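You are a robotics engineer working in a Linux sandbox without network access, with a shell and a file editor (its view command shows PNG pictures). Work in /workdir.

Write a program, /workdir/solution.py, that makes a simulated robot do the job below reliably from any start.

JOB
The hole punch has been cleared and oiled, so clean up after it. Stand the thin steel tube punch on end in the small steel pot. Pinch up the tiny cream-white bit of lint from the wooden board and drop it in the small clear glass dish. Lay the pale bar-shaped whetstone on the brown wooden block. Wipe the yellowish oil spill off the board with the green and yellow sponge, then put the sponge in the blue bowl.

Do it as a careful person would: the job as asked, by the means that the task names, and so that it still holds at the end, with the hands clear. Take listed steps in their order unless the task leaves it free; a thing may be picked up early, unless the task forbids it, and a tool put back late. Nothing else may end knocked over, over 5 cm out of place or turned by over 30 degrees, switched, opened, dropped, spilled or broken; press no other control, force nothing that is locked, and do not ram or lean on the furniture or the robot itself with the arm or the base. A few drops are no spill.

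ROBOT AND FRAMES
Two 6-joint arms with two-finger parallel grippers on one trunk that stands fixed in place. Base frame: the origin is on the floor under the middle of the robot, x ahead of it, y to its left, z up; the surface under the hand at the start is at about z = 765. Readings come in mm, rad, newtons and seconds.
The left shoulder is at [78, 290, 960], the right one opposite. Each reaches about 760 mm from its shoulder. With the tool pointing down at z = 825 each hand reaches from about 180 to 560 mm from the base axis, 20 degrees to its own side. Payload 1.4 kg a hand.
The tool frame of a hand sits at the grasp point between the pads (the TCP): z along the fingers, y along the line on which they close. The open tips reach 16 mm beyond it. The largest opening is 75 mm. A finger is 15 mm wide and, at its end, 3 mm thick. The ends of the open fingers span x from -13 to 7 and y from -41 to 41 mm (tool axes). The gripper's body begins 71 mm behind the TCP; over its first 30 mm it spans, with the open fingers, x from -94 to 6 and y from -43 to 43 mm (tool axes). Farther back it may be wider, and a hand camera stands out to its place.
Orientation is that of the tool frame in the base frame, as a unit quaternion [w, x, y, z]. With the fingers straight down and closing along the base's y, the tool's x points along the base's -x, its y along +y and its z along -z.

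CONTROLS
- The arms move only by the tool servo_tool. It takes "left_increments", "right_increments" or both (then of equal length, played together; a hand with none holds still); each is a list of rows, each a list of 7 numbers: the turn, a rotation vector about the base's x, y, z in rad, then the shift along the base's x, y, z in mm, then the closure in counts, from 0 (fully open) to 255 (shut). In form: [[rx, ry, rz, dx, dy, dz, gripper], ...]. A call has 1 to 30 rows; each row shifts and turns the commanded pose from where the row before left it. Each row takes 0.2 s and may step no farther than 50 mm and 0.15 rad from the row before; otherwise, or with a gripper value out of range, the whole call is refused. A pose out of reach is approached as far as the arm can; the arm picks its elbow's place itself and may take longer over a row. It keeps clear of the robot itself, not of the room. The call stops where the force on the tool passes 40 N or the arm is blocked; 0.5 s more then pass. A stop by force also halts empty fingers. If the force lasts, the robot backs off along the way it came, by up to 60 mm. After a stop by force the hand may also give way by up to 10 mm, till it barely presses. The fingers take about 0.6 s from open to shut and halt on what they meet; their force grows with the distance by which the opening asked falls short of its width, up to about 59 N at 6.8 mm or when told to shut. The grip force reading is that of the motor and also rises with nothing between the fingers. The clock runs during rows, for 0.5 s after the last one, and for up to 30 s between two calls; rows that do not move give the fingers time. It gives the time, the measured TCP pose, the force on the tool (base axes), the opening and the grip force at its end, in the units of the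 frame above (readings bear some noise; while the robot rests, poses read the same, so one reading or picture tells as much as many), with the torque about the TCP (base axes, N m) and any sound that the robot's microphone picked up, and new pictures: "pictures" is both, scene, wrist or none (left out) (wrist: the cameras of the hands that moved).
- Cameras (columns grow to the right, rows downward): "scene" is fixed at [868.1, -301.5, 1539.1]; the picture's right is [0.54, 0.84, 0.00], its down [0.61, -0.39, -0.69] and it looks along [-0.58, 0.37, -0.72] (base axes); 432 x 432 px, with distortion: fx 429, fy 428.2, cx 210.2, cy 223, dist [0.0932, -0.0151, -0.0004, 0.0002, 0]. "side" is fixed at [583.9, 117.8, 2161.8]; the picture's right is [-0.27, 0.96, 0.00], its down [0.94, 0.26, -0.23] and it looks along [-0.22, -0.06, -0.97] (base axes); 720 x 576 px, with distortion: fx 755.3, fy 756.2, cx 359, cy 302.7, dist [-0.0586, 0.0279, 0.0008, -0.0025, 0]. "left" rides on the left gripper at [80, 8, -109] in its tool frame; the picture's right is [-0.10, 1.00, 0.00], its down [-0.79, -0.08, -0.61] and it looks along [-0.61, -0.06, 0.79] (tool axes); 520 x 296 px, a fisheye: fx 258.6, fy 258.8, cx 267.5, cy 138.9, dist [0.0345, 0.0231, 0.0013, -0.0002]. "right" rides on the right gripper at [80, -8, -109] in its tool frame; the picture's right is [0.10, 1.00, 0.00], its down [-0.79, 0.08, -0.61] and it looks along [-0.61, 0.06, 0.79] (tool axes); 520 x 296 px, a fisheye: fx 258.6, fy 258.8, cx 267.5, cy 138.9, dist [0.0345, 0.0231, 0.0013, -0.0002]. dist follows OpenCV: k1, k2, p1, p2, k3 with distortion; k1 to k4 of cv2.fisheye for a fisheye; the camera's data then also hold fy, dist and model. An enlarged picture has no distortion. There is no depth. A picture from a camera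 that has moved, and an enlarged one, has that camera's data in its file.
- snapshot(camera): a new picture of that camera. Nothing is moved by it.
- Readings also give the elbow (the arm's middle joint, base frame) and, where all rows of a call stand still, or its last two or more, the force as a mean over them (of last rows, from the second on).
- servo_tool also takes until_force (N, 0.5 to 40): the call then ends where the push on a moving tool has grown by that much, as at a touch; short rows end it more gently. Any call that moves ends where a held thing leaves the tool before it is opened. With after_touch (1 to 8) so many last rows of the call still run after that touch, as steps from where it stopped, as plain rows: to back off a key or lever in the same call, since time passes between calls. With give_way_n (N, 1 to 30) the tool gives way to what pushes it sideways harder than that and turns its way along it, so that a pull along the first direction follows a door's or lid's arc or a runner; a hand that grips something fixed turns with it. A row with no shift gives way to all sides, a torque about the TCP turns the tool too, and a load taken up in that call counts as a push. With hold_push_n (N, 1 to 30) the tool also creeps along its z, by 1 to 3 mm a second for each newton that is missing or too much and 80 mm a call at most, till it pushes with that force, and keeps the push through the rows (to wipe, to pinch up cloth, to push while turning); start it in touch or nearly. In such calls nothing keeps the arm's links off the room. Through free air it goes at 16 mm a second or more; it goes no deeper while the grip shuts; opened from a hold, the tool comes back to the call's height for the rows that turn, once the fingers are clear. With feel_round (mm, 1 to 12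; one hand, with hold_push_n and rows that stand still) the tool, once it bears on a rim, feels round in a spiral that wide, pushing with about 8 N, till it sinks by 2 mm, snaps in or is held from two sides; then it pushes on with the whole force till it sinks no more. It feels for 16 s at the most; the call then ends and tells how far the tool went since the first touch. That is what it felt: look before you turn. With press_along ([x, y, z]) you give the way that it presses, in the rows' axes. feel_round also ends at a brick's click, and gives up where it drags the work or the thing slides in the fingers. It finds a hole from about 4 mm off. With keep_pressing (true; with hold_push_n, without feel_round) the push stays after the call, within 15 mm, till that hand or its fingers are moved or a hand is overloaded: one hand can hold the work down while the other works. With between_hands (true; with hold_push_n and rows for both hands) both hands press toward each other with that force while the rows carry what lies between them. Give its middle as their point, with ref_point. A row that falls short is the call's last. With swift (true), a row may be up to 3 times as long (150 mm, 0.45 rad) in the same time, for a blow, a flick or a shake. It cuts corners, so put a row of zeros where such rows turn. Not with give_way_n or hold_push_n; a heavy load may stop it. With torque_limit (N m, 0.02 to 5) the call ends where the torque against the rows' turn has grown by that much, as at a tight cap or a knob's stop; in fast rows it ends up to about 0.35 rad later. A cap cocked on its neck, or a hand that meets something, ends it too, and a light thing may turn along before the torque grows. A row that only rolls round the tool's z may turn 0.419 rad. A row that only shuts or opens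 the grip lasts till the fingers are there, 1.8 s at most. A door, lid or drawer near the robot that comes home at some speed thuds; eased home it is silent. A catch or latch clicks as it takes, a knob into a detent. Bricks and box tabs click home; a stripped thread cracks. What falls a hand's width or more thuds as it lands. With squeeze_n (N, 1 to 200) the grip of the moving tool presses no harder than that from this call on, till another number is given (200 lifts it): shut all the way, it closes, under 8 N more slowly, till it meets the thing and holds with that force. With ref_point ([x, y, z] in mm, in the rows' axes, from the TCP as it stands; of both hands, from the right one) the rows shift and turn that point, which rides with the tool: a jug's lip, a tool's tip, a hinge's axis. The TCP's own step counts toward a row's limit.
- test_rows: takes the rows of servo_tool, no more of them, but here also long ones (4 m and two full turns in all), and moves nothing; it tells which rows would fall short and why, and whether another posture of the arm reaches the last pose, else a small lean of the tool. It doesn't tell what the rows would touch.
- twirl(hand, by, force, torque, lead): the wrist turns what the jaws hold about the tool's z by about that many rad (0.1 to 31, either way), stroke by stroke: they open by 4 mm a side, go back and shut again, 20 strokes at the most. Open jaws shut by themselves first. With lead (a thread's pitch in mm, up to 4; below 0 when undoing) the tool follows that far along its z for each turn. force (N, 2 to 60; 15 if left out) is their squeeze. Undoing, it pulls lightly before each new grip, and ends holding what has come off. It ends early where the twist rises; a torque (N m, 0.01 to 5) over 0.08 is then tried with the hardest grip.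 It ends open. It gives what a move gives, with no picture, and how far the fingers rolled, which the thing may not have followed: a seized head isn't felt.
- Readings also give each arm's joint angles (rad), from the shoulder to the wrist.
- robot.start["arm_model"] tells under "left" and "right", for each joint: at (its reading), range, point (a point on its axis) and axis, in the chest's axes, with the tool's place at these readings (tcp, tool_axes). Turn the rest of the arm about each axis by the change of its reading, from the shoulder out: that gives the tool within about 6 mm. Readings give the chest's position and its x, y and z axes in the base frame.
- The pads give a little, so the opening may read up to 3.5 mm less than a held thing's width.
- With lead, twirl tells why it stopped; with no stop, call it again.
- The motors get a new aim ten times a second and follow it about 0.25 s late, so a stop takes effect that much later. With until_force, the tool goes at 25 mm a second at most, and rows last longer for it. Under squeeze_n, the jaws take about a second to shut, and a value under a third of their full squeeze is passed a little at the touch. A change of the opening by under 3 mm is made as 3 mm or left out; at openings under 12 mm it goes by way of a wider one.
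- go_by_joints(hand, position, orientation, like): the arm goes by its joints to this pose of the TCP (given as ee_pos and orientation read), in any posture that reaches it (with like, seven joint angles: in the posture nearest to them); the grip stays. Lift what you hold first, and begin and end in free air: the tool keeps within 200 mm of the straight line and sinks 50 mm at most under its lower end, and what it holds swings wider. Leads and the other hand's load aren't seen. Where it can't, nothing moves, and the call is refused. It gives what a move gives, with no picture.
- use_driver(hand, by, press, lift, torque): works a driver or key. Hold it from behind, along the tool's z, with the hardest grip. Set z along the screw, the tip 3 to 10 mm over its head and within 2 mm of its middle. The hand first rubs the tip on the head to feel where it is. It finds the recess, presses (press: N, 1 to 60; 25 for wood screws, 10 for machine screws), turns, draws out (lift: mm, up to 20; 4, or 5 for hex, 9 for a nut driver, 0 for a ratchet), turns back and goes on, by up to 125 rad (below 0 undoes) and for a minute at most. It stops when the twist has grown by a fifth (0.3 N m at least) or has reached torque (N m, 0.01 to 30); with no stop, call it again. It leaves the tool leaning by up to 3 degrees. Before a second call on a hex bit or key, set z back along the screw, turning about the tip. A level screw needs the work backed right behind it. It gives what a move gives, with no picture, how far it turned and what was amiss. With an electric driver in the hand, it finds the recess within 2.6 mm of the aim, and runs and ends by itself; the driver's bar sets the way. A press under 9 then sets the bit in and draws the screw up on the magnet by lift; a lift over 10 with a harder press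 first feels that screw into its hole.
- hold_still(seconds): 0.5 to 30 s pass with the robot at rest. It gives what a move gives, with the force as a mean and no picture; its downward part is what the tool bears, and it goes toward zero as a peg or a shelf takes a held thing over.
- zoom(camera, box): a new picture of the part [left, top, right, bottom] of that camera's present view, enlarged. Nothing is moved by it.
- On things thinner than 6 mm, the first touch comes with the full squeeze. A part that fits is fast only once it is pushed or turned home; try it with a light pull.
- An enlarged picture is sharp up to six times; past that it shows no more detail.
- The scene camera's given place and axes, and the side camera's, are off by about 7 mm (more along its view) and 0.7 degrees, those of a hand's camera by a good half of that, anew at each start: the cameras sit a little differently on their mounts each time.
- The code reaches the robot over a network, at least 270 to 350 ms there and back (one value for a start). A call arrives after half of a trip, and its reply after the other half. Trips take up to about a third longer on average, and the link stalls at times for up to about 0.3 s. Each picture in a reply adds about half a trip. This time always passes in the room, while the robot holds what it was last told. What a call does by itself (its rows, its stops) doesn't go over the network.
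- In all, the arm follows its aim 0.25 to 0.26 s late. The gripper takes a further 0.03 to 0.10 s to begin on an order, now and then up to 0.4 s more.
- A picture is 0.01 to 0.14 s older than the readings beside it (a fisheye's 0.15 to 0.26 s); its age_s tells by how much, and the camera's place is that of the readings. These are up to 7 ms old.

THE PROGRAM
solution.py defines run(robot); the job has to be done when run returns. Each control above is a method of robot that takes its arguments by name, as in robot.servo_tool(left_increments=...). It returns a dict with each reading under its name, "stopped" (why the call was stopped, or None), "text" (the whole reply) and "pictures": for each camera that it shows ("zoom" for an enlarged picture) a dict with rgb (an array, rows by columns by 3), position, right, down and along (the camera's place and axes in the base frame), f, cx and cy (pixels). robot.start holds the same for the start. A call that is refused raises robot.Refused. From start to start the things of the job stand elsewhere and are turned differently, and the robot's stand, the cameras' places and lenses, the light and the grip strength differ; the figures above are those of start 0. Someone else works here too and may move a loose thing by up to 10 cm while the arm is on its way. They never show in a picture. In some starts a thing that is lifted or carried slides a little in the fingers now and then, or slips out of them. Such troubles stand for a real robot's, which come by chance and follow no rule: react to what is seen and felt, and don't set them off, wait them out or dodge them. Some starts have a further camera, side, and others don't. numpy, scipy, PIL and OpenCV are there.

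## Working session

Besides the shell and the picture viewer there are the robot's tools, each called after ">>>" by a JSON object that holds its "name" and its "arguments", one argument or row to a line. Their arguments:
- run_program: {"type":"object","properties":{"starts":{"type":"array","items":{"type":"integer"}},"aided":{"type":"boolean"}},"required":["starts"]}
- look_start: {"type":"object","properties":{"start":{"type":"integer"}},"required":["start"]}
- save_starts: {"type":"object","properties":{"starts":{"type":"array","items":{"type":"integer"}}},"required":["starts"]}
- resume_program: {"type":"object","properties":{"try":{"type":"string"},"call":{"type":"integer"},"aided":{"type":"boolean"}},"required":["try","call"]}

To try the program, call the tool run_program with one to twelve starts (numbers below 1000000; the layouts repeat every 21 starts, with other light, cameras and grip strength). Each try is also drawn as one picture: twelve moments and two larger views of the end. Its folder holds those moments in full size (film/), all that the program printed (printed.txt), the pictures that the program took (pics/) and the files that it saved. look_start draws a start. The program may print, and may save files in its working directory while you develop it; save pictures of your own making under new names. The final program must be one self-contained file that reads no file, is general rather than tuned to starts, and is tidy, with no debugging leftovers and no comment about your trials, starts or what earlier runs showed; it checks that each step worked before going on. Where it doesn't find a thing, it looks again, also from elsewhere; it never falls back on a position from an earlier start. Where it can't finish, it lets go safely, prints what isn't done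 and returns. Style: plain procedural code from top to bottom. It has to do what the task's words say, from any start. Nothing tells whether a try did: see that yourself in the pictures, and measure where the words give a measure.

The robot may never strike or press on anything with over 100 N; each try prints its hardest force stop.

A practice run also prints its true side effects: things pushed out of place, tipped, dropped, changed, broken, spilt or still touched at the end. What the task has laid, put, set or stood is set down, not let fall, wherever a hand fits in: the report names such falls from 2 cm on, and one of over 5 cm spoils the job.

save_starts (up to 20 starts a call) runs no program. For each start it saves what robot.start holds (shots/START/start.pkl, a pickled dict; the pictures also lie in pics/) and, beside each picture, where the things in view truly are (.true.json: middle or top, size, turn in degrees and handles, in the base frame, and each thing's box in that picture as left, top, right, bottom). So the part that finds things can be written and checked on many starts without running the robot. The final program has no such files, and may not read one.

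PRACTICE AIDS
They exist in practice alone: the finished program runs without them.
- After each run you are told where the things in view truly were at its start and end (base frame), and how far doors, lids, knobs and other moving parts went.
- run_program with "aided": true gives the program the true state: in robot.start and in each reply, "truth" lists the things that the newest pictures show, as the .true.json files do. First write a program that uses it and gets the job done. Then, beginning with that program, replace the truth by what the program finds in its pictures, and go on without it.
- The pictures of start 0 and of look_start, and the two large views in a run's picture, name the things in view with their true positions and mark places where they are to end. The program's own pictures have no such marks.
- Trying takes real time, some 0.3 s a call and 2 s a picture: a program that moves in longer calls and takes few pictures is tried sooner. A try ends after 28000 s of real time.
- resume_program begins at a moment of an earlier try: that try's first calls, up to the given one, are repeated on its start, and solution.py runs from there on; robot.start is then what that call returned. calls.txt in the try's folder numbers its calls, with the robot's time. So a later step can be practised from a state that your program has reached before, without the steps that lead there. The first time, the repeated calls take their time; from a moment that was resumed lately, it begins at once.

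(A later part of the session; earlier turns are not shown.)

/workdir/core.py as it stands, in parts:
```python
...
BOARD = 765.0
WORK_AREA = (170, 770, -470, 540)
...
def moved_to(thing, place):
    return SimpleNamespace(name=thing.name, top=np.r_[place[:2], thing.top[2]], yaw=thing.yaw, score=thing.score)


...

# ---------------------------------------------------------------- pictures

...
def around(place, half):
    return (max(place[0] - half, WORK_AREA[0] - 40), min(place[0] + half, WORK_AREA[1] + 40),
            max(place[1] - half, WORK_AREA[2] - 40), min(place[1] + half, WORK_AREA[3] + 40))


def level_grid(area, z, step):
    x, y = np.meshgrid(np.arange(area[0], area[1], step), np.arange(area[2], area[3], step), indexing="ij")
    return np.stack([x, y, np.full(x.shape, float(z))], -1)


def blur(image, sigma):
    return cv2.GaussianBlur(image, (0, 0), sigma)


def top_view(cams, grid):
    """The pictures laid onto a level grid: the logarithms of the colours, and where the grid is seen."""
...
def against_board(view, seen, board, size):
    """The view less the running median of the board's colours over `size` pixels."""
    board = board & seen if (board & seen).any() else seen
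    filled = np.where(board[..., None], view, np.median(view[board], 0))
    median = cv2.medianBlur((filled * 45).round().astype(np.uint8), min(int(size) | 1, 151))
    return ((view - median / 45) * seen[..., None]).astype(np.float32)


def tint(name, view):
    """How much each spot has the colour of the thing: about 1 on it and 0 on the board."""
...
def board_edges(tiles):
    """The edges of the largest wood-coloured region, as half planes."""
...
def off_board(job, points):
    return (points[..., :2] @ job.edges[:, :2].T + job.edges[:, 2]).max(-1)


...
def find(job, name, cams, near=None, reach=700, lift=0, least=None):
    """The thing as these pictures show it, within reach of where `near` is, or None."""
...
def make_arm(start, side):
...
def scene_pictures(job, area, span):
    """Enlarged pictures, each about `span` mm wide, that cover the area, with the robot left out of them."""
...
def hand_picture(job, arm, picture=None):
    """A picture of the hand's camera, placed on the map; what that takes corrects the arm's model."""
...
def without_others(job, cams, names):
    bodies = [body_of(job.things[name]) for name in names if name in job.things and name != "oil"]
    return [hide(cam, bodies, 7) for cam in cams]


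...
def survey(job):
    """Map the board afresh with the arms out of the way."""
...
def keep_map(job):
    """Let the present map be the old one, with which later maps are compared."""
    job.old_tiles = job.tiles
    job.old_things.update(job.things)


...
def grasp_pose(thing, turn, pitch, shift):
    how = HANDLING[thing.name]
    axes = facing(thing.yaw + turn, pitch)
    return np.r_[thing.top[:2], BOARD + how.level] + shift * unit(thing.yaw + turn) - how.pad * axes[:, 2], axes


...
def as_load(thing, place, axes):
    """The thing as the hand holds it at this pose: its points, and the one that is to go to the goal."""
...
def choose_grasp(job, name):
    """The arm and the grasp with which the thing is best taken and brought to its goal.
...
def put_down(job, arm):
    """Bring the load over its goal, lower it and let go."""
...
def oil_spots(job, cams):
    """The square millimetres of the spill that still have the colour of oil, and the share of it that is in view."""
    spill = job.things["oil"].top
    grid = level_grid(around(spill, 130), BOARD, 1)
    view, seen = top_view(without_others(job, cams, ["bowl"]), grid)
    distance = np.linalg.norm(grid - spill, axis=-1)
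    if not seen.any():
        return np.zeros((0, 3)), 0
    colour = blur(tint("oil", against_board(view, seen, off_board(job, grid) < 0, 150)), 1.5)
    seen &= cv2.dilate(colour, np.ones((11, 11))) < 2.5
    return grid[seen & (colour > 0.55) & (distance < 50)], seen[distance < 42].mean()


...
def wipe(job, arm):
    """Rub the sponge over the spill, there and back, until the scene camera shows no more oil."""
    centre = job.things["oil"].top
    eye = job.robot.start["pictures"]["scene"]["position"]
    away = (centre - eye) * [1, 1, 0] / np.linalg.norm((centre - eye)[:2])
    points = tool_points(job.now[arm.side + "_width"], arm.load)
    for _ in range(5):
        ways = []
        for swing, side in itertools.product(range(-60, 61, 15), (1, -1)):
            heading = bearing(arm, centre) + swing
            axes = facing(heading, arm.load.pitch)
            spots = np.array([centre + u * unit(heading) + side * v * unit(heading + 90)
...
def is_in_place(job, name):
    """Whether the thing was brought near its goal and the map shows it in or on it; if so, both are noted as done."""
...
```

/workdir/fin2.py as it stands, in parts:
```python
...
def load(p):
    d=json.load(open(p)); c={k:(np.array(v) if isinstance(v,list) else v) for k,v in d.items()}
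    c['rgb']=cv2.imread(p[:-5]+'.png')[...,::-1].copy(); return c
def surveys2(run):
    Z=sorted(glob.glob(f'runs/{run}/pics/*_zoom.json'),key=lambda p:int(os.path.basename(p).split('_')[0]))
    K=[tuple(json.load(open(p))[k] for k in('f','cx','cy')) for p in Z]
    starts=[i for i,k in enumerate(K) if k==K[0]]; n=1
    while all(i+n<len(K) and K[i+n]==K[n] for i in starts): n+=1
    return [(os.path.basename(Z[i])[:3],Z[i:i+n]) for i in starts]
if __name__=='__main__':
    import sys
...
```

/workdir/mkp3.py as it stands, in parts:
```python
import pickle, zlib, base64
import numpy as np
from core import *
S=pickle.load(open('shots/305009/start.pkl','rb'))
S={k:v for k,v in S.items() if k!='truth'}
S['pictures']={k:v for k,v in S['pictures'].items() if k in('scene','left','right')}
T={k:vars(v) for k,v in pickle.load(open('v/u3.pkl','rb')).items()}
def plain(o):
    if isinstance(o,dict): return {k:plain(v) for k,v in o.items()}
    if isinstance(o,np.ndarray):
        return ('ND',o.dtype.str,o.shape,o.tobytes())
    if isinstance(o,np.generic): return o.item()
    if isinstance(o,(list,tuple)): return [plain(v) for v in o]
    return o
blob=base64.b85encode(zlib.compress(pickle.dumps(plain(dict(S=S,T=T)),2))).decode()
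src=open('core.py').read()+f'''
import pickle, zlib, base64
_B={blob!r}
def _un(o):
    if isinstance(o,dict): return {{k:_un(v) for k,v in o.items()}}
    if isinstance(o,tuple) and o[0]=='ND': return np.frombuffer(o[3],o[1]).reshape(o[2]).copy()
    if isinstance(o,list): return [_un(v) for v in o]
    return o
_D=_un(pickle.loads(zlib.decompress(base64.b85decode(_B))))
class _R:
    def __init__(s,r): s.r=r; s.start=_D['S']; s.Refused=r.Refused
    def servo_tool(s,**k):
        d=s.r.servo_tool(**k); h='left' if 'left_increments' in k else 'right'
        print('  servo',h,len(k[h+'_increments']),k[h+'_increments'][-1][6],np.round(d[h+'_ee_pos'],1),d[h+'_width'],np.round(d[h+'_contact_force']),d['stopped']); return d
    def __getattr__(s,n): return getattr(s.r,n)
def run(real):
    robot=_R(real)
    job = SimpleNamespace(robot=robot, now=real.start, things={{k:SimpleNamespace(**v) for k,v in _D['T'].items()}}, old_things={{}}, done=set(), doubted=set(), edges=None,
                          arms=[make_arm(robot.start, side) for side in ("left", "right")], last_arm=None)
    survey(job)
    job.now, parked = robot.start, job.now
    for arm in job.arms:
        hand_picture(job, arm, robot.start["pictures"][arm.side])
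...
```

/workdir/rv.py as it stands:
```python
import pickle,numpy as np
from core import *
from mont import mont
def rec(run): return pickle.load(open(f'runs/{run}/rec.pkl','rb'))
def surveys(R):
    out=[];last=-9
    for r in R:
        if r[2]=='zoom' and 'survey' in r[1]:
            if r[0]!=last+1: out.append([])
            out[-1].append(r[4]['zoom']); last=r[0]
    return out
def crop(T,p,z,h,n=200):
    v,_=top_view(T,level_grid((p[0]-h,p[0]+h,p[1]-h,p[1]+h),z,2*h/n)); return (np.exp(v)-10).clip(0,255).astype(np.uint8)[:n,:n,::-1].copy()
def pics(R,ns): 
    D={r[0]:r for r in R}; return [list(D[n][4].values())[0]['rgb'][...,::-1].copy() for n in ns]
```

View /workdir/v/f1.png

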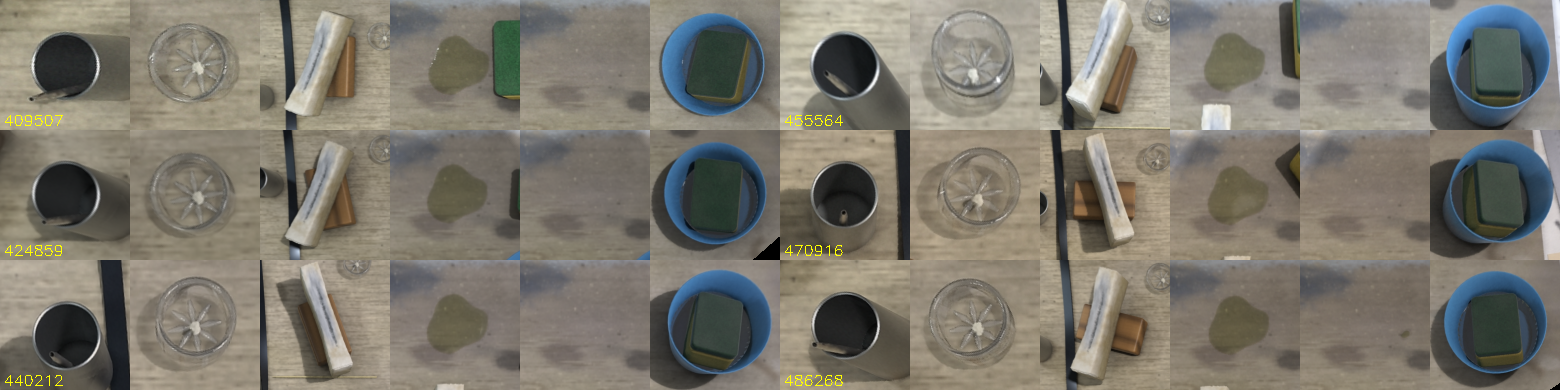

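View /workdir/v/f2.png

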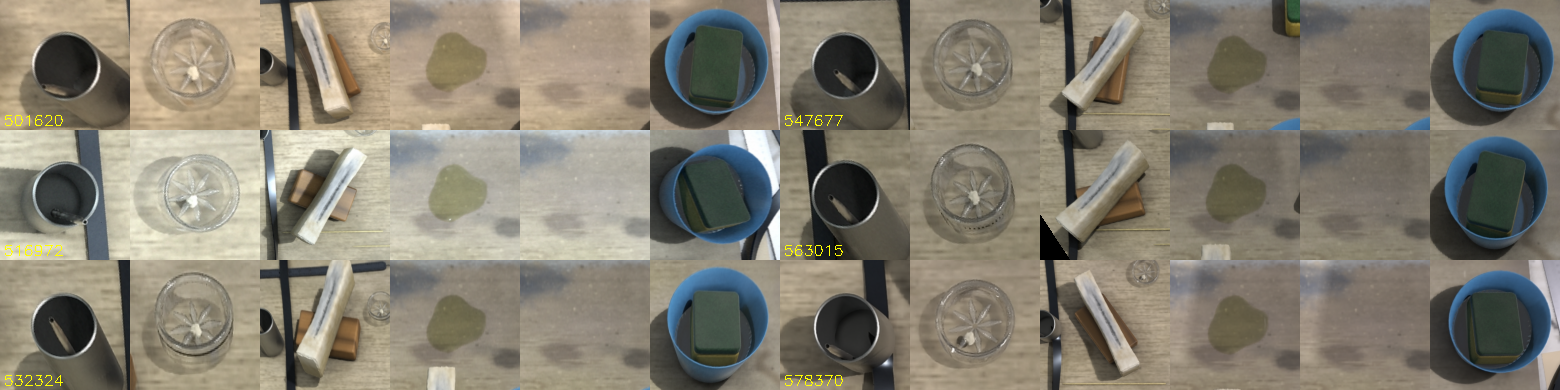

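```bash
cd /workdir; cat > d65.py <<'EOF'
from fin2 import *
import sys
rows=[]
for run in sys.argv[1:]:
    S=surveys2(run); A=[load(p) for p in S[0][1]]; B=[load(p) for p in S[-1][1]]
    job=SimpleNamespace(edges=board_edges(A),things={})
    for n in ('bowl','sponge','block','pot','stone','dish','oil'):
        t=find(job,n,without_others(job,A,list(job.things)),None,700,0,0.2)
        if t: job.things[n]=t
    o=job.things['oil'].top
    grid=level_grid(around(o,130),BOARD,1); out=[]
    for cams in (A,B):
        view,seen=top_view(without_others(job,cams,['bowl']),grid)
        c=blur(tint('oil',against_board(view,seen,off_board(job,grid)<0,150)),1.5)
        seen&=cv2.dilate(c,np.ones((11,11)))<2.5
        d=np.linalg.norm(grid-o,axis=-1)
        m=seen&(c>0.55)&(d<95); out.append((int(m.sum()),int((m&(d<50)).sum()),(grid[m].mean(0)-o).round()[:2] if m.any() else None))
    print(run,o,out)
    rows.append(np.hstack([crop(A,o,765,110,500),crop(B,o,765,110,500)]))
cv2.imwrite('v/a.png',rows[0])
EOF
OMP_NUM_THREADS=1 python d65.py 062_start486268 $(ls runs | grep '^062' | grep -v 486268); cat runs/062_start486268/calls.txt | awk '{print $2,$4}' | tail -75 | tr '\n' ';'
```

```text
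062_start486268 [416.5 186.5 765. ] [(3971, 3971, array([0., 2.])), (50, 1, array([12., 52.]))]
062_start409507 [388.5 142.5 765. ] [(3887, 3887, array([0., 1.])), (0, 0, None)]
062_start424859 [346.5 142.5 765. ] [(4063, 3974, array([-0.,  0.])), (80, 0, array([84., 16.]))]
062_start440212 [400.5  92.5 765. ] [(4108, 4108, array([-1.,  1.])), (0, 0, None)]
062_start455564 [402.5 204.5 765. ] [(4302, 4045, array([-5.,  1.])), (0, 0, None)]
062_start470916 [396.5 108.5 765. ] [(3981, 3981, array([0., 2.])), (0, 0, None)]
062_start501620 [346.5  90.5 765. ] [(4140, 4140, array([-4., -1.])), (0, 0, None)]
062_start516972 [402.5 180.5 765. ] [(3830, 3830, array([-3.,  1.])), (0, 0, None)]
062_start532324 [346.5 202.5 765. ] [(3814, 3814, array([-2., -1.])), (0, 0, None)]
062_start547677 [404.5 138.5 765. ] [(4226, 3888, array([6., 1.])), (110, 0, array([85., 12.]))]
062_start563015 [290.5  84.5 765. ] [(4076, 4076, array([-2., -1.])), (0, 0, None)]
062_start578370 [402.5 102.5 765. ] [(3940, 3940, array([-1.,  2.])), (0, 0, None)]
244.8 zoom;245.4 zoom;245.9 zoom;246.4 zoom;247.0 zoom;247.6 zoom;253.8 servo_tool;256.2 hold_still;256.6 snapshot;261.1 servo_tool;262.8 servo_tool;265.2 hold_still;265.5 snapshot;269.4 servo_tool;271.4 servo_tool;273.2 servo_tool;278.0 servo_tool;280.4 servo_tool;284.1 servo_tool;285.8 servo_tool;287.8 servo_tool;289.8 servo_tool;295.9 servo_tool;298.2 servo_tool;300.2 servo_tool;302.3 servo_tool;302.7 zoom;306.4 servo_tool;308.1 servo_tool;310.5 hold_still;310.9 snapshot;312.3 zoom;314.2 servo_tool;317.5 servo_tool;319.6 servo_tool;320.1 zoom;320.7 zoom;321.2 zoom;321.7 zoom;322.3 zoom;322.8 zoom;323.4 zoom;323.9 zoom;324.5 zoom;325.1 zoom;325.6 zoom;326.2 zoom;329.1 servo_tool;332.4 servo_tool;334.1 servo_tool;336.5 hold_still;336.9 snapshot;339.6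 servo_tool;341.3 servo_tool;343.0 servo_tool;345.0 servo_tool;347.4 hold_still;347.9 snapshot;350.8 servo_tool;352.9 servo_tool;354.7 servo_tool;357.2 servo_tool;361.0 servo_tool;361.4 zoom;361.9 zoom;362.5 zoom;363.0 zoom;363.6 zoom;364.1 zoom;364.7 zoom;365.3 zoom;365.8 zoom;366.3 zoom;366.9 zoom;367.5 zoom;
```

View /workdir/v/a.png

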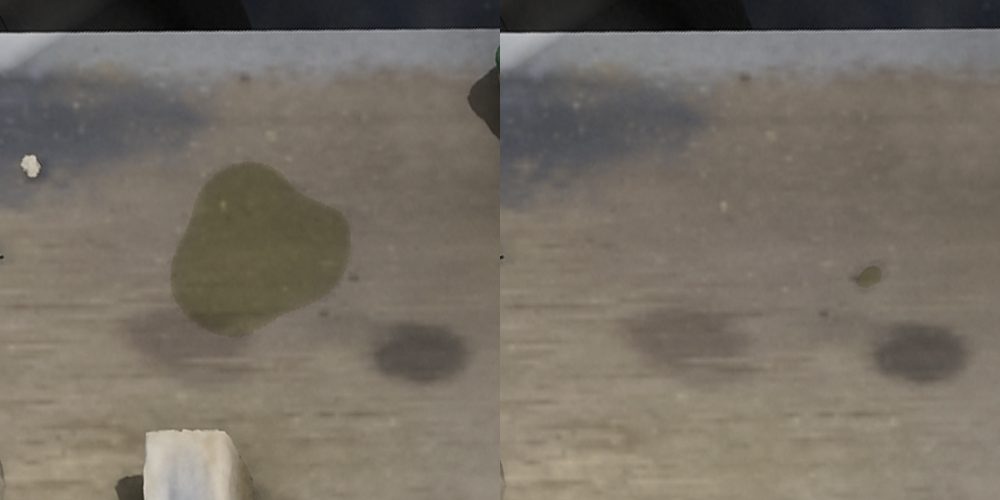

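```bash
cd /workdir; cat > d66.py <<'EOF'
from fin2 import *
import sys,pickle
from multiprocessing import Pool
def one(run):
    try:
        S=surveys2(run); A=[load(p) for p in S[0][1]]; B=[load(p) for p in S[-1][1]]
    except Exception as e: return run,None
    job=SimpleNamespace(edges=board_edges(A),things={})
    for n in ('bowl','sponge','block','pot','stone','dish','oil'):
        t=find(job,n,without_others(job,A,list(job.things)),None,700,0,0.2)
        if t: job.things[n]=t
    o=job.things['oil'].top
    im=crop(B,o,765,110,190); cv2.putText(im,run.replace('_start',':'),(3,185),0,0.45,(0,255,255),1)
    return run,(job.things,job.edges,im)
if __name__=='__main__':
    with Pool(2) as p: R=dict(p.map(one,sys.argv[1:]))
    R={k:v for k,v in R.items() if v}; pickle.dump(R,open('v/oil.pkl','wb'))
    I=[v[2] for v in R.values()]; I+=[I[0]*0]*(-len(I)%8)
    cv2.imwrite('v/a.png',np.vstack([np.hstack(I[i:i+8]) for i in range(0,len(I),8)]))
EOF
time OMP_NUM_THREADS=1 OPENBLAS_NUM_THREADS=1 python d66.py $(ls runs | grep -E '^(038|050|058|062)')
```

```text
real	3m46.400s
user	5m47.211s
sys	0m10.034s
```

View /workdir/v/a.png

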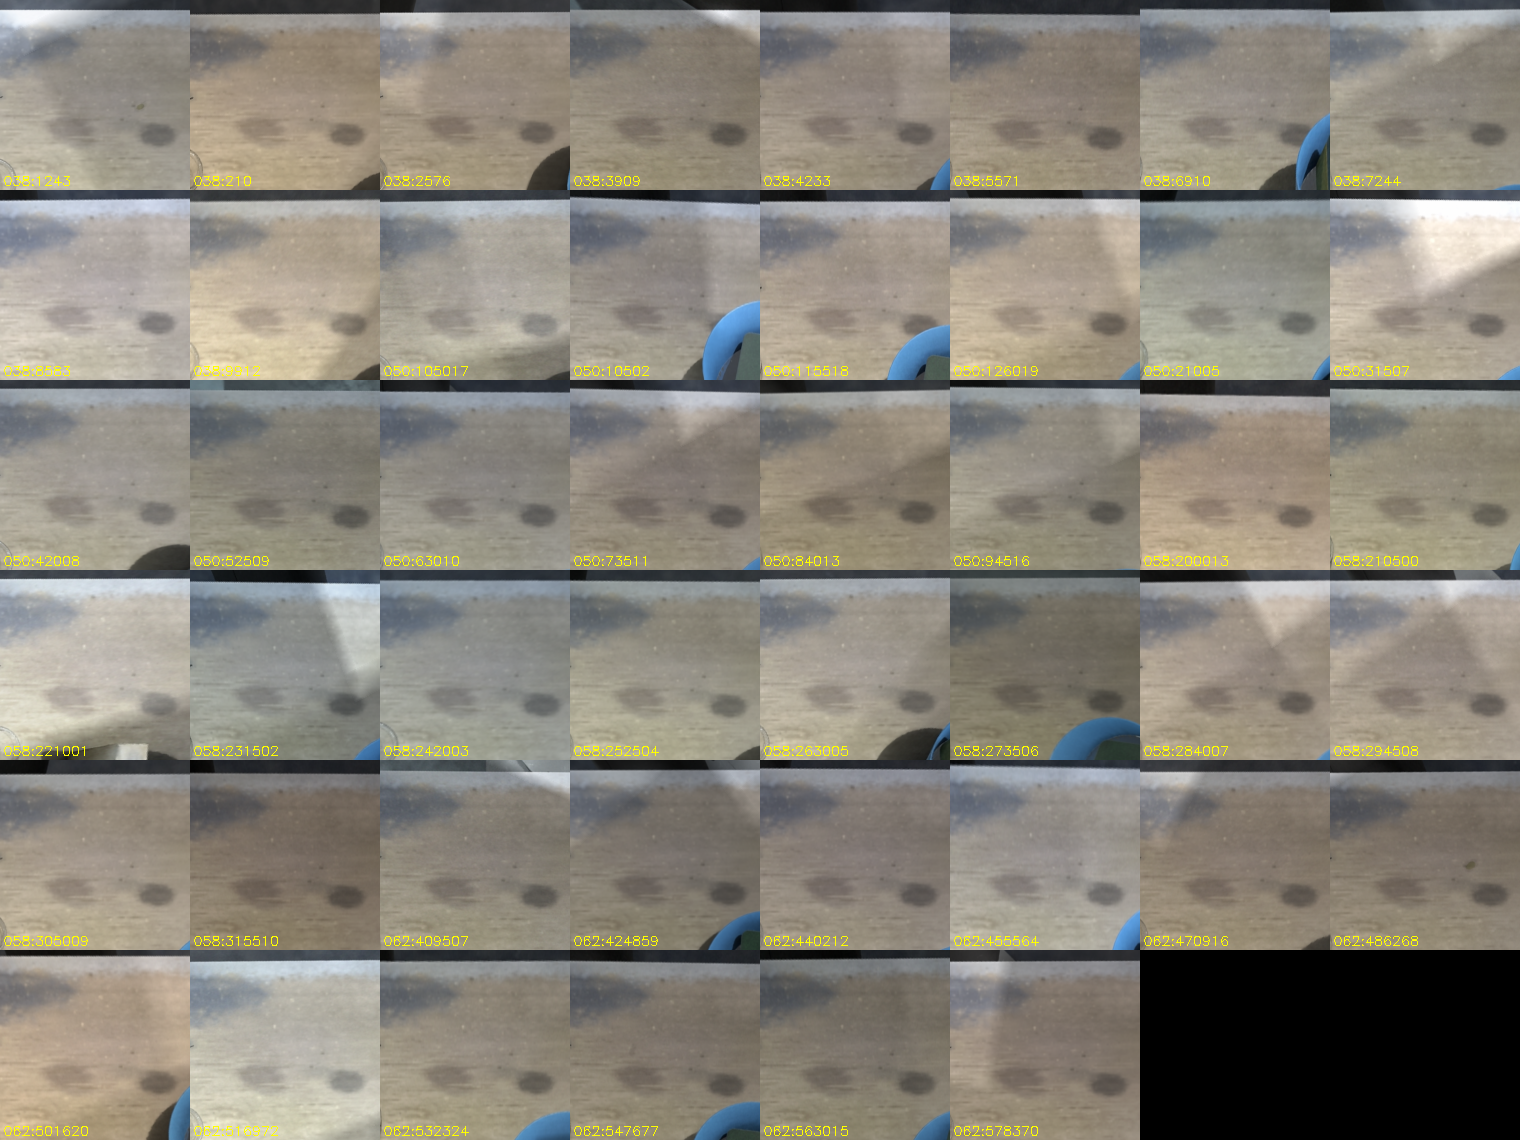

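```bash
cd /workdir; cmp core.py solution.py && cmp core.py core_v9.py && echo same; ls -la v/oil.pkl
cat > d67.py <<'EOF'
from fin2 import *
import sys,pickle
from multiprocessing import Pool
R=pickle.load(open('v/oil.pkl','rb'))
def one(run):
    things,edges,_=R[run]; job=SimpleNamespace(edges=edges,things=things)
    B=[load(p) for p in surveys2(run)[-1][1]]; o=things['oil'].top
    grid=level_grid(around(o,130),BOARD,1)
    view,seen=top_view(without_others(job,B,['bowl']),grid)
    c=blur(tint('oil',against_board(view,seen,off_board(job,grid)<0,150)),1.5)
    seen&=cv2.dilate(c,np.ones((11,11)))<2.5
    d=np.linalg.norm(grid-o,axis=-1)
    return run,[int((seen&(c>0.55)&(d<r)).sum()) for r in (50,58,62,66,70,80)],[round(float(c[seen&(d<r)].max()),2) for r in (50,62,70)]
if __name__=='__main__':
    with Pool(2) as p:
        for r in p.map(one,list(R)): print(*r)
EOF
OMP_NUM_THREADS=1 OPENBLAS_NUM_THREADS=1 python d67.py
```

```text
same
-rw-r--r-- 1 agent agent 5039124 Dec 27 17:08 v/oil.pkl
038_start1243 [0, 14, 14, 14, 14, 14] [0.27, 0.7, 0.7]
038_start210 [0, 0, 0, 0, 0, 0] [0.2, 0.33, 0.33]
038_start2576 [0, 0, 0, 0, 0, 0] [0.23, 0.28, 0.31]
038_start3909 [0, 0, 0, 0, 0, 0] [0.27, 0.3, 0.3]
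038_start4233 [0, 0, 0, 0, 0, 0] [0.15, 0.17, 0.26]
038_start5571 [0, 0, 0, 0, 0, 0] [0.28, 0.41, 0.41]
038_start6910 [0, 0, 0, 0, 0, 0] [0.22, 0.27, 0.39]
038_start7244 [0, 0, 0, 0, 0, 0] [0.2, 0.2, 0.22]
038_start8583 [0, 0, 0, 0, 0, 0] [0.17, 0.22, 0.27]
038_start9912 [0, 0, 0, 0, 0, 0] [0.22, 0.33, 0.43]
050_start105017 [0, 0, 0, 0, 0, 0] [0.27, 0.31, 0.38]
050_start10502 [0, 0, 0, 0, 0, 0] [0.2, 0.3, 0.41]
050_start115518 [0, 0, 0, 0, 0, 0] [0.25, 0.26, 0.34]
050_start126019 [0, 0, 0, 0, 0, 0] [0.22, 0.3, 0.39]
050_start21005 [0, 0, 0, 0, 0, 0] [0.18, 0.26, 0.26]
050_start31507 [0, 0, 0, 0, 0, 0] [0.29, 0.41, 0.41]
050_start42008 [0, 0, 0, 0, 0, 0] [0.26, 0.36, 0.36]
050_start52509 [0, 0, 0, 0, 0, 0] [0.27, 0.4, 0.42]
050_start63010 [0, 0, 0, 0, 0, 0] [0.23, 0.23, 0.23]
050_start73511 [0, 0, 0, 0, 0, 0] [0.23, 0.32, 0.32]
050_start84013 [0, 0, 0, 0, 0, 0] [0.2, 0.23, 0.23]
050_start94516 [0, 0, 0, 0, 0, 0] [0.17, 0.19, 0.29]
058_start200013 [0, 0, 0, 0, 0, 0] [0.24, 0.34, 0.34]
058_start210500 [0, 0, 0, 0, 0, 0] [0.22, 0.23, 0.25]
058_start221001 [0, 0, 0, 0, 0, 0] [0.28, 0.37, 0.44]
058_start231502 [0, 0, 0, 0, 0, 0] [0.2, 0.35, 0.36]
058_start242003 [0, 0, 0, 0, 0, 0] [0.28, 0.28, 0.29]
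058_start252504 [0, 0, 0, 0, 0, 0] [0.22, 0.35, 0.36]
058_start263005 [0, 0, 0, 0, 0, 0] [0.21, 0.27, 0.39]
058_start273506 [0, 0, 0, 2, 21, 109] [0.24, 0.52, 0.6]
058_start284007 [0, 0, 0, 0, 0, 0] [0.13, 0.13, 0.17]
058_start294508 [0, 0, 0, 0, 0, 0] [0.27, 0.27, 0.27]
058_start305009 [0, 0, 0, 0, 0, 0] [0.25, 0.25, 0.25]
058_start315510 [0, 0, 0, 0, 0, 0] [0.24, 0.33, 0.33]
062_start409507 [0, 0, 0, 0, 0, 0] [0.26, 0.41, 0.41]
062_start424859 [0, 0, 0, 0, 0, 19] [0.33, 0.43, 0.51]
062_start440212 [0, 0, 0, 0, 0, 0] [0.22, 0.3, 0.3]
062_start455564 [0, 0, 0, 0, 0, 0] [0.27, 0.27, 0.27]
062_start470916 [0, 0, 0, 0, 0, 0] [0.21, 0.36, 0.37]
062_start486268 [1, 50, 50, 50, 50, 50] [0.59, 1.0, 1.0]
062_start501620 [0, 0, 0, 0, 0, 0] [0.18, 0.25, 0.38]
062_start516972 [0, 0, 0, 0, 0, 0] [0.25, 0.33, 0.36]
062_start532324 [0, 0, 0, 0, 0, 0] [0.2, 0.32, 0.34]
062_start547677 [0, 0, 0, 0, 0, 27] [0.25, 0.39, 0.53]
062_start563015 [0, 0, 0, 0, 0, 0] [0.29, 0.42, 0.42]
062_start578370 [0, 0, 0, 0, 0, 0] [0.25, 0.36, 0.36]
```

```bash
cd /workdir; python - <<'EOF'
s=open('core.py').read()
a='''    """The square millimetres of the spill that still have the colour of oil, and the share of it that is in view."""'''
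b='''    """The square millimetres in and round the spill that have the colour of oil, and the share of it that is seen."""'''
assert a in s; s=s.replace(a,b)
a='(colour > 0.55) & (distance < 50)]'; assert a in s
s=s.replace(a,'(colour > 0.55) & (distance < 62)]')
open('core.py','w').write(s)
EOF
awk 'length>120' core.py; grep -n -E ' (29[0-9]|30[0-9])\.[0-9] s' runs/062_start486268/calls.txt
```

```text
143:143 295.9 s servo_tool
144:144 298.2 s servo_tool
145:145 300.2 s servo_tool
146:146 302.3 s servo_tool
147:147 302.7 s zoom
148:148 306.4 s servo_tool
149:149 308.1 s servo_tool
```

>>> {"name": "save_starts", "arguments": {
  "starts": [486268]
}}

```text
shots/486268: start.pkl, pics/000_scene.true.json, pics/000_right.true.json, pics/000_left.true.json, pics/000_side.true.json
```

```bash
cd /workdir; cat > mkp4.py <<'EOF'
import pickle, zlib, base64
import numpy as np
from core import *
S=pickle.load(open('shots/486268/start.pkl','rb'))
S={k:v for k,v in S.items() if k!='truth'}
S['pictures']={k:v for k,v in S['pictures'].items() if k in('scene','left','right')}
things,edges,_=pickle.load(open('v/oil.pkl','rb'))['062_start486268']
T={k:vars(v) for k,v in things.items()}
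def plain(o):
    if isinstance(o,dict): return {k:plain(v) for k,v in o.items()}
    if isinstance(o,np.ndarray):
        return ('ND',o.dtype.str,o.shape,o.tobytes())
    if isinstance(o,np.generic): return o.item()
    if isinstance(o,(list,tuple)): return [plain(v) for v in o]
    return o
blob=base64.b85encode(zlib.compress(pickle.dumps(plain(dict(S=S,T=T,E=edges)),2))).decode()
src=open('core.py').read().replace('    centre = job.things["oil"].top\n','    centre = job.first\n')+f'''
import pickle, zlib, base64
_B={blob!r}
def _un(o):
    if isinstance(o,dict): return {{k:_un(v) for k,v in o.items()}}
    if isinstance(o,tuple) and o[0]=='ND': return np.frombuffer(o[3],o[1]).reshape(o[2]).copy()
    if isinstance(o,list): return [_un(v) for v in o]
    return o
_D=_un(pickle.loads(zlib.decompress(base64.b85decode(_B))))
class _R:
    def __init__(s,r): s.r=r; s.start=_D['S']; s.Refused=r.Refused
    def servo_tool(s,**k):
        d=s.r.servo_tool(**k); h='left' if 'left_increments' in k else 'right'
        print('  servo',h,len(k[h+'_increments']),k[h+'_increments'][-1][6],np.round(d[h+'_ee_pos'],1),d[h+'_width'],np.round(d[h+'_contact_force']),d['stopped']); return d
    def __getattr__(s,n): return getattr(s.r,n)
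def run(real):
    robot=_R(real)
    job = SimpleNamespace(robot=robot, now=real.start, things={{k:SimpleNamespace(**v) for k,v in _D['T'].items()}}, old_things={{}}, done=set('punch pot lint dish stone block'.split()), doubted={{'bowl'}}, edges=_D['E'],
                          arms=[make_arm(robot.start, side) for side in ("left", "right")], last_arm=None)
    job.things['stone']=moved_to(job.things['stone'],job.things['block'].top); job.things['stone'].top[2]+=22
    arm,grasp=choose_grasp(job,'sponge'); print(arm.side,grasp)
    arm.load=as_load(job.things['sponge'],*grasp_pose(job.things['sponge'],*grasp)); arm.opening=0
    job.tiles=scene_pictures(job,WORK_AREA,330)
    job.now, parked = robot.start, job.now
    load,arm.load=arm.load,None
    hand_picture(job, arm, robot.start["pictures"][arm.side])
    job.now = parked; arm.load=load
    hand_picture(job,arm); print(arm.error)
    keep_map(job)
    global oil_spots
    os_=oil_spots
    def oil_spots(job,cams):
        l,v=os_(job,cams); print('OIL',len(l),v,l.mean(0) if len(l) else None); return l,v
    left,v=oil_spots(job,scene_pictures(job, around(job.things["oil"].top, 110), 480))
    job.first=left.mean(0) if len(left) else job.things['oil'].top+[12,52,0]
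    wipe(job,arm); put_down(job,arm); survey(job); oil_spots(job,job.tiles); print(is_in_place(job,'sponge'))
'''
open('solution.py','w').write(src); print(len(src))
EOF
python mkp4.py
```

```text
1479167
```

>>> {"name": "resume_program", "arguments": {
  "try": "062_start486268",
  "call": 146
}}

```text
start 486268: the program ran to its end; ended at 377 s after 50 calls; force stops 0; side effects: none; picture: runs/064_start486268/film.png
truly, at the start (base frame, mm): fine hole punch middle [368.0, -190.0, 768.0], turned 64.0 degrees; tool pot middle [635.0, -185.0, 790.0], turned 13.0 degrees; glass dish middle [500.0, 63.0, 774.0], turned -90.0 degrees; whetstone middle [599.0, 180.0, 788.0], turned 0.0 degrees; burnishing block middle [601.0, -35.0, 776.0], turned -105.0 degrees; sponge middle [350.0, 361.0, 781.0]; water bowl middle [603.0, 348.0, 793.0], turned 19.0 degrees; cobbler's hammer middle [501.0, -348.0, 778.0], turned 46.0 degrees; looped strap middle [609.0, -233.0, 773.0], its own corners [[260.0, -155.0, 763.0], [485.0, -531.0, 791.0], [766.0, -278.0, 765.0], [767.0, -113.0, 766.0]], 96% lying open; steel rule middle [584.0, 498.0, 762.0], turned 14.0 degrees
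truly, at the end (base frame, mm): fine hole punch middle [653.0, -185.0, 808.0], turned 9.0 degrees; tool pot middle [635.0, -185.0, 790.0], turned 13.0 degrees; glass dish middle [500.0, 63.0, 774.0], turned -90.0 degrees; whetstone middle [605.0, -37.0, 809.0], turned -15.0 degrees; burnishing block middle [601.0, -35.0, 776.0], turned -105.0 degrees; sponge middle [604.0, 348.0, 800.0]; water bowl middle [603.0, 348.0, 793.0], turned 19.0 degrees; stitched belt middle [415.0, -420.0, 775.0], its own corners [[394.0, 66.0, 766.0], [350.0, -916.0, 770.0], [466.0, -693.0, 779.0], [429.0, -266.0, 766.0]], 100% lying open; belt blank middle [451.0, -598.0, 716.0], its own corners [[719.0, -448.0, 785.0], [224.0, -558.0, 366.0], [632.0, -668.0, 777.0], [700.0, -658.0, 778.0]], 99% lying open; belt blank middle [474.0, -557.0, 721.0], its own corners [[900.0, -534.0, 773.0], [240.0, -517.0, 418.0], [245.0, -568.0, 715.0], [470.0, -581.0, 779.0]], 100% lying open; belt blank middle [488.0, -515.0, 734.0], its own corners [[911.0, -514.0, 771.0], [273.0, -516.0, 758.0], [276.0, -435.0, 464.0], [912.0, -532.0, 772.0]], 100% lying open; belt blank middle [494.0, -507.0, 728.0], its own corners [[847.0, -480.0, 768.0], [247.0, -485.0, 436.0], [266.0, -533.0, 751.0], [936.0, -504.0, 770.0]], 100% lying open; belt blank middle [498.0, -571.0, 730.0], its own corners [[915.0, -544.0, 772.0], [232.0, -534.0, 436.0], [230.0, -584.0, 670.0], [400.0, -608.0, 782.0]], 100% lying open; belt blank middle [487.0, -572.0, 720.0], its own corners [[920.0, -575.0, 769.0], [266.0, -452.0, 442.0], [345.0, -613.0, 772.0], [801.0, -607.0, 767.0]], 100% lying open; belt blank middle [485.0, -598.0, 721.0], its own corners [[911.0, -589.0, 770.0], [244.0, -517.0, 441.0], [243.0, -534.0, 436.0], [825.0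, -630.0, 766.0]], 100% lying open; belt blank middle [495.0, -541.0, 724.0], its own corners [[948.0, -555.0, 771.0], [260.0, -466.0, 409.0], [253.0, -482.0, 406.0], [587.0, -568.0, 779.0]], 100% lying open
truly, parts that move: gas lever slides from 0 (shut) to 3 (open) mm: -0 at the start, -0 to -0 on the way, -0 at the end; spark wheel turns from 0 (shut) to 360 (open) degrees: -0 at the start, -0 to -0 on the way, -0 at the end
left (0, 10, 0)
[ 3.17504697e-03  1.73143821e-02  7.18977390e-04  2.83553290e-02
  2.78068315e-02  1.40946963e-02  2.68382412e+01 -1.12077634e+01
  2.11540400e+00]
OIL 47 0.9329831552255027 [428.54255319 238.32978723 765.        ]
  servo left 9 255 [410.4 317.2 830.5] 38.0 [-2.  0.  0.] None
  servo left 4 255 [413.4 316.4 823.1] 38.0 [ 4. -0.  1.] None
  servo left 5 255 [408.4 316.  802.7] 38.0 [-3. -1.  2.] None
  servo left 6 255 [409.  316.1 794.9] 38.0 [0. 0. 4.] None
  servo left 26 255 [429.  277.4 786.1] 38.0 [-5. -4.  6.] None
  servo left 7 255 [431.4 298.8 803.5] 38.0 [ 4.  1. -1.] None
  servo left 5 255 [430.2 299.  823.9] 38.0 [-1.  1.  0.] None
  servo left 9 255 [374.7 184.2 885.4] 38.0 [ 2. -1.  0.] None
OIL 0 0.9293606230755298 None
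  servo left 6 255 [372.8 183.  935.4] 38.0 [2. 0. 0.] None
OIL 0 1.0 None
  servo left 14 255 [596.6 349.1 885.2] 38.0 [-6. -1. -1.] None
  servo left 4 255 [599.8 348.5 883.2] 38.0 [8. 0. 1.] None
  servo left 5 255 [596.5 350.2 866.6] 38.0 [3. 1. 2.] None
  servo left 5 255 [602.2 350.5 850.7] 38.0 [-8. -2. -2.] None
  servo left 7 255 [601.2 351.3 825.1] 38.0 [-10.  -0.  -1.] None
  servo left 3 0 [602.2 351.2 824.9] 74.8 [-8. -1.  1.] None
  servo left 8 0 [584.9 349.3 882.1] 74.8 [ 4. -0.  1.] None
  servo left 15 0 [190.  532.6 961.9] 74.8 [-0. -2. -1.] None
OIL 0 1.0 None
True
```

```bash
cd /workdir; cp core.py core_v10.py; cp core.py solution.py; diff core_v9.py solution.py; python -c "
import solution
print([21*(30100+811*i)+r for i,r in enumerate([0,1,2,3,4,6,17,19,20,18,13,10])])"
```

```text
1027c1027
<     """The square millimetres of the spill that still have the colour of oil, and the share of it that is in view."""
---
>     """The square millimetres in and round the spill that have the colour of oil, and the share of it that is seen."""
1036c1036
<     return grid[seen & (colour > 0.55) & (distance < 50)], seen[distance < 42].mean()
---
>     return grid[seen & (colour > 0.55) & (distance < 62)], seen[distance < 42].mean()
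[632100, 649132, 666164, 683196, 700228, 717261, 734303, 751336, 768368, 785397, 802423, 819451]
```

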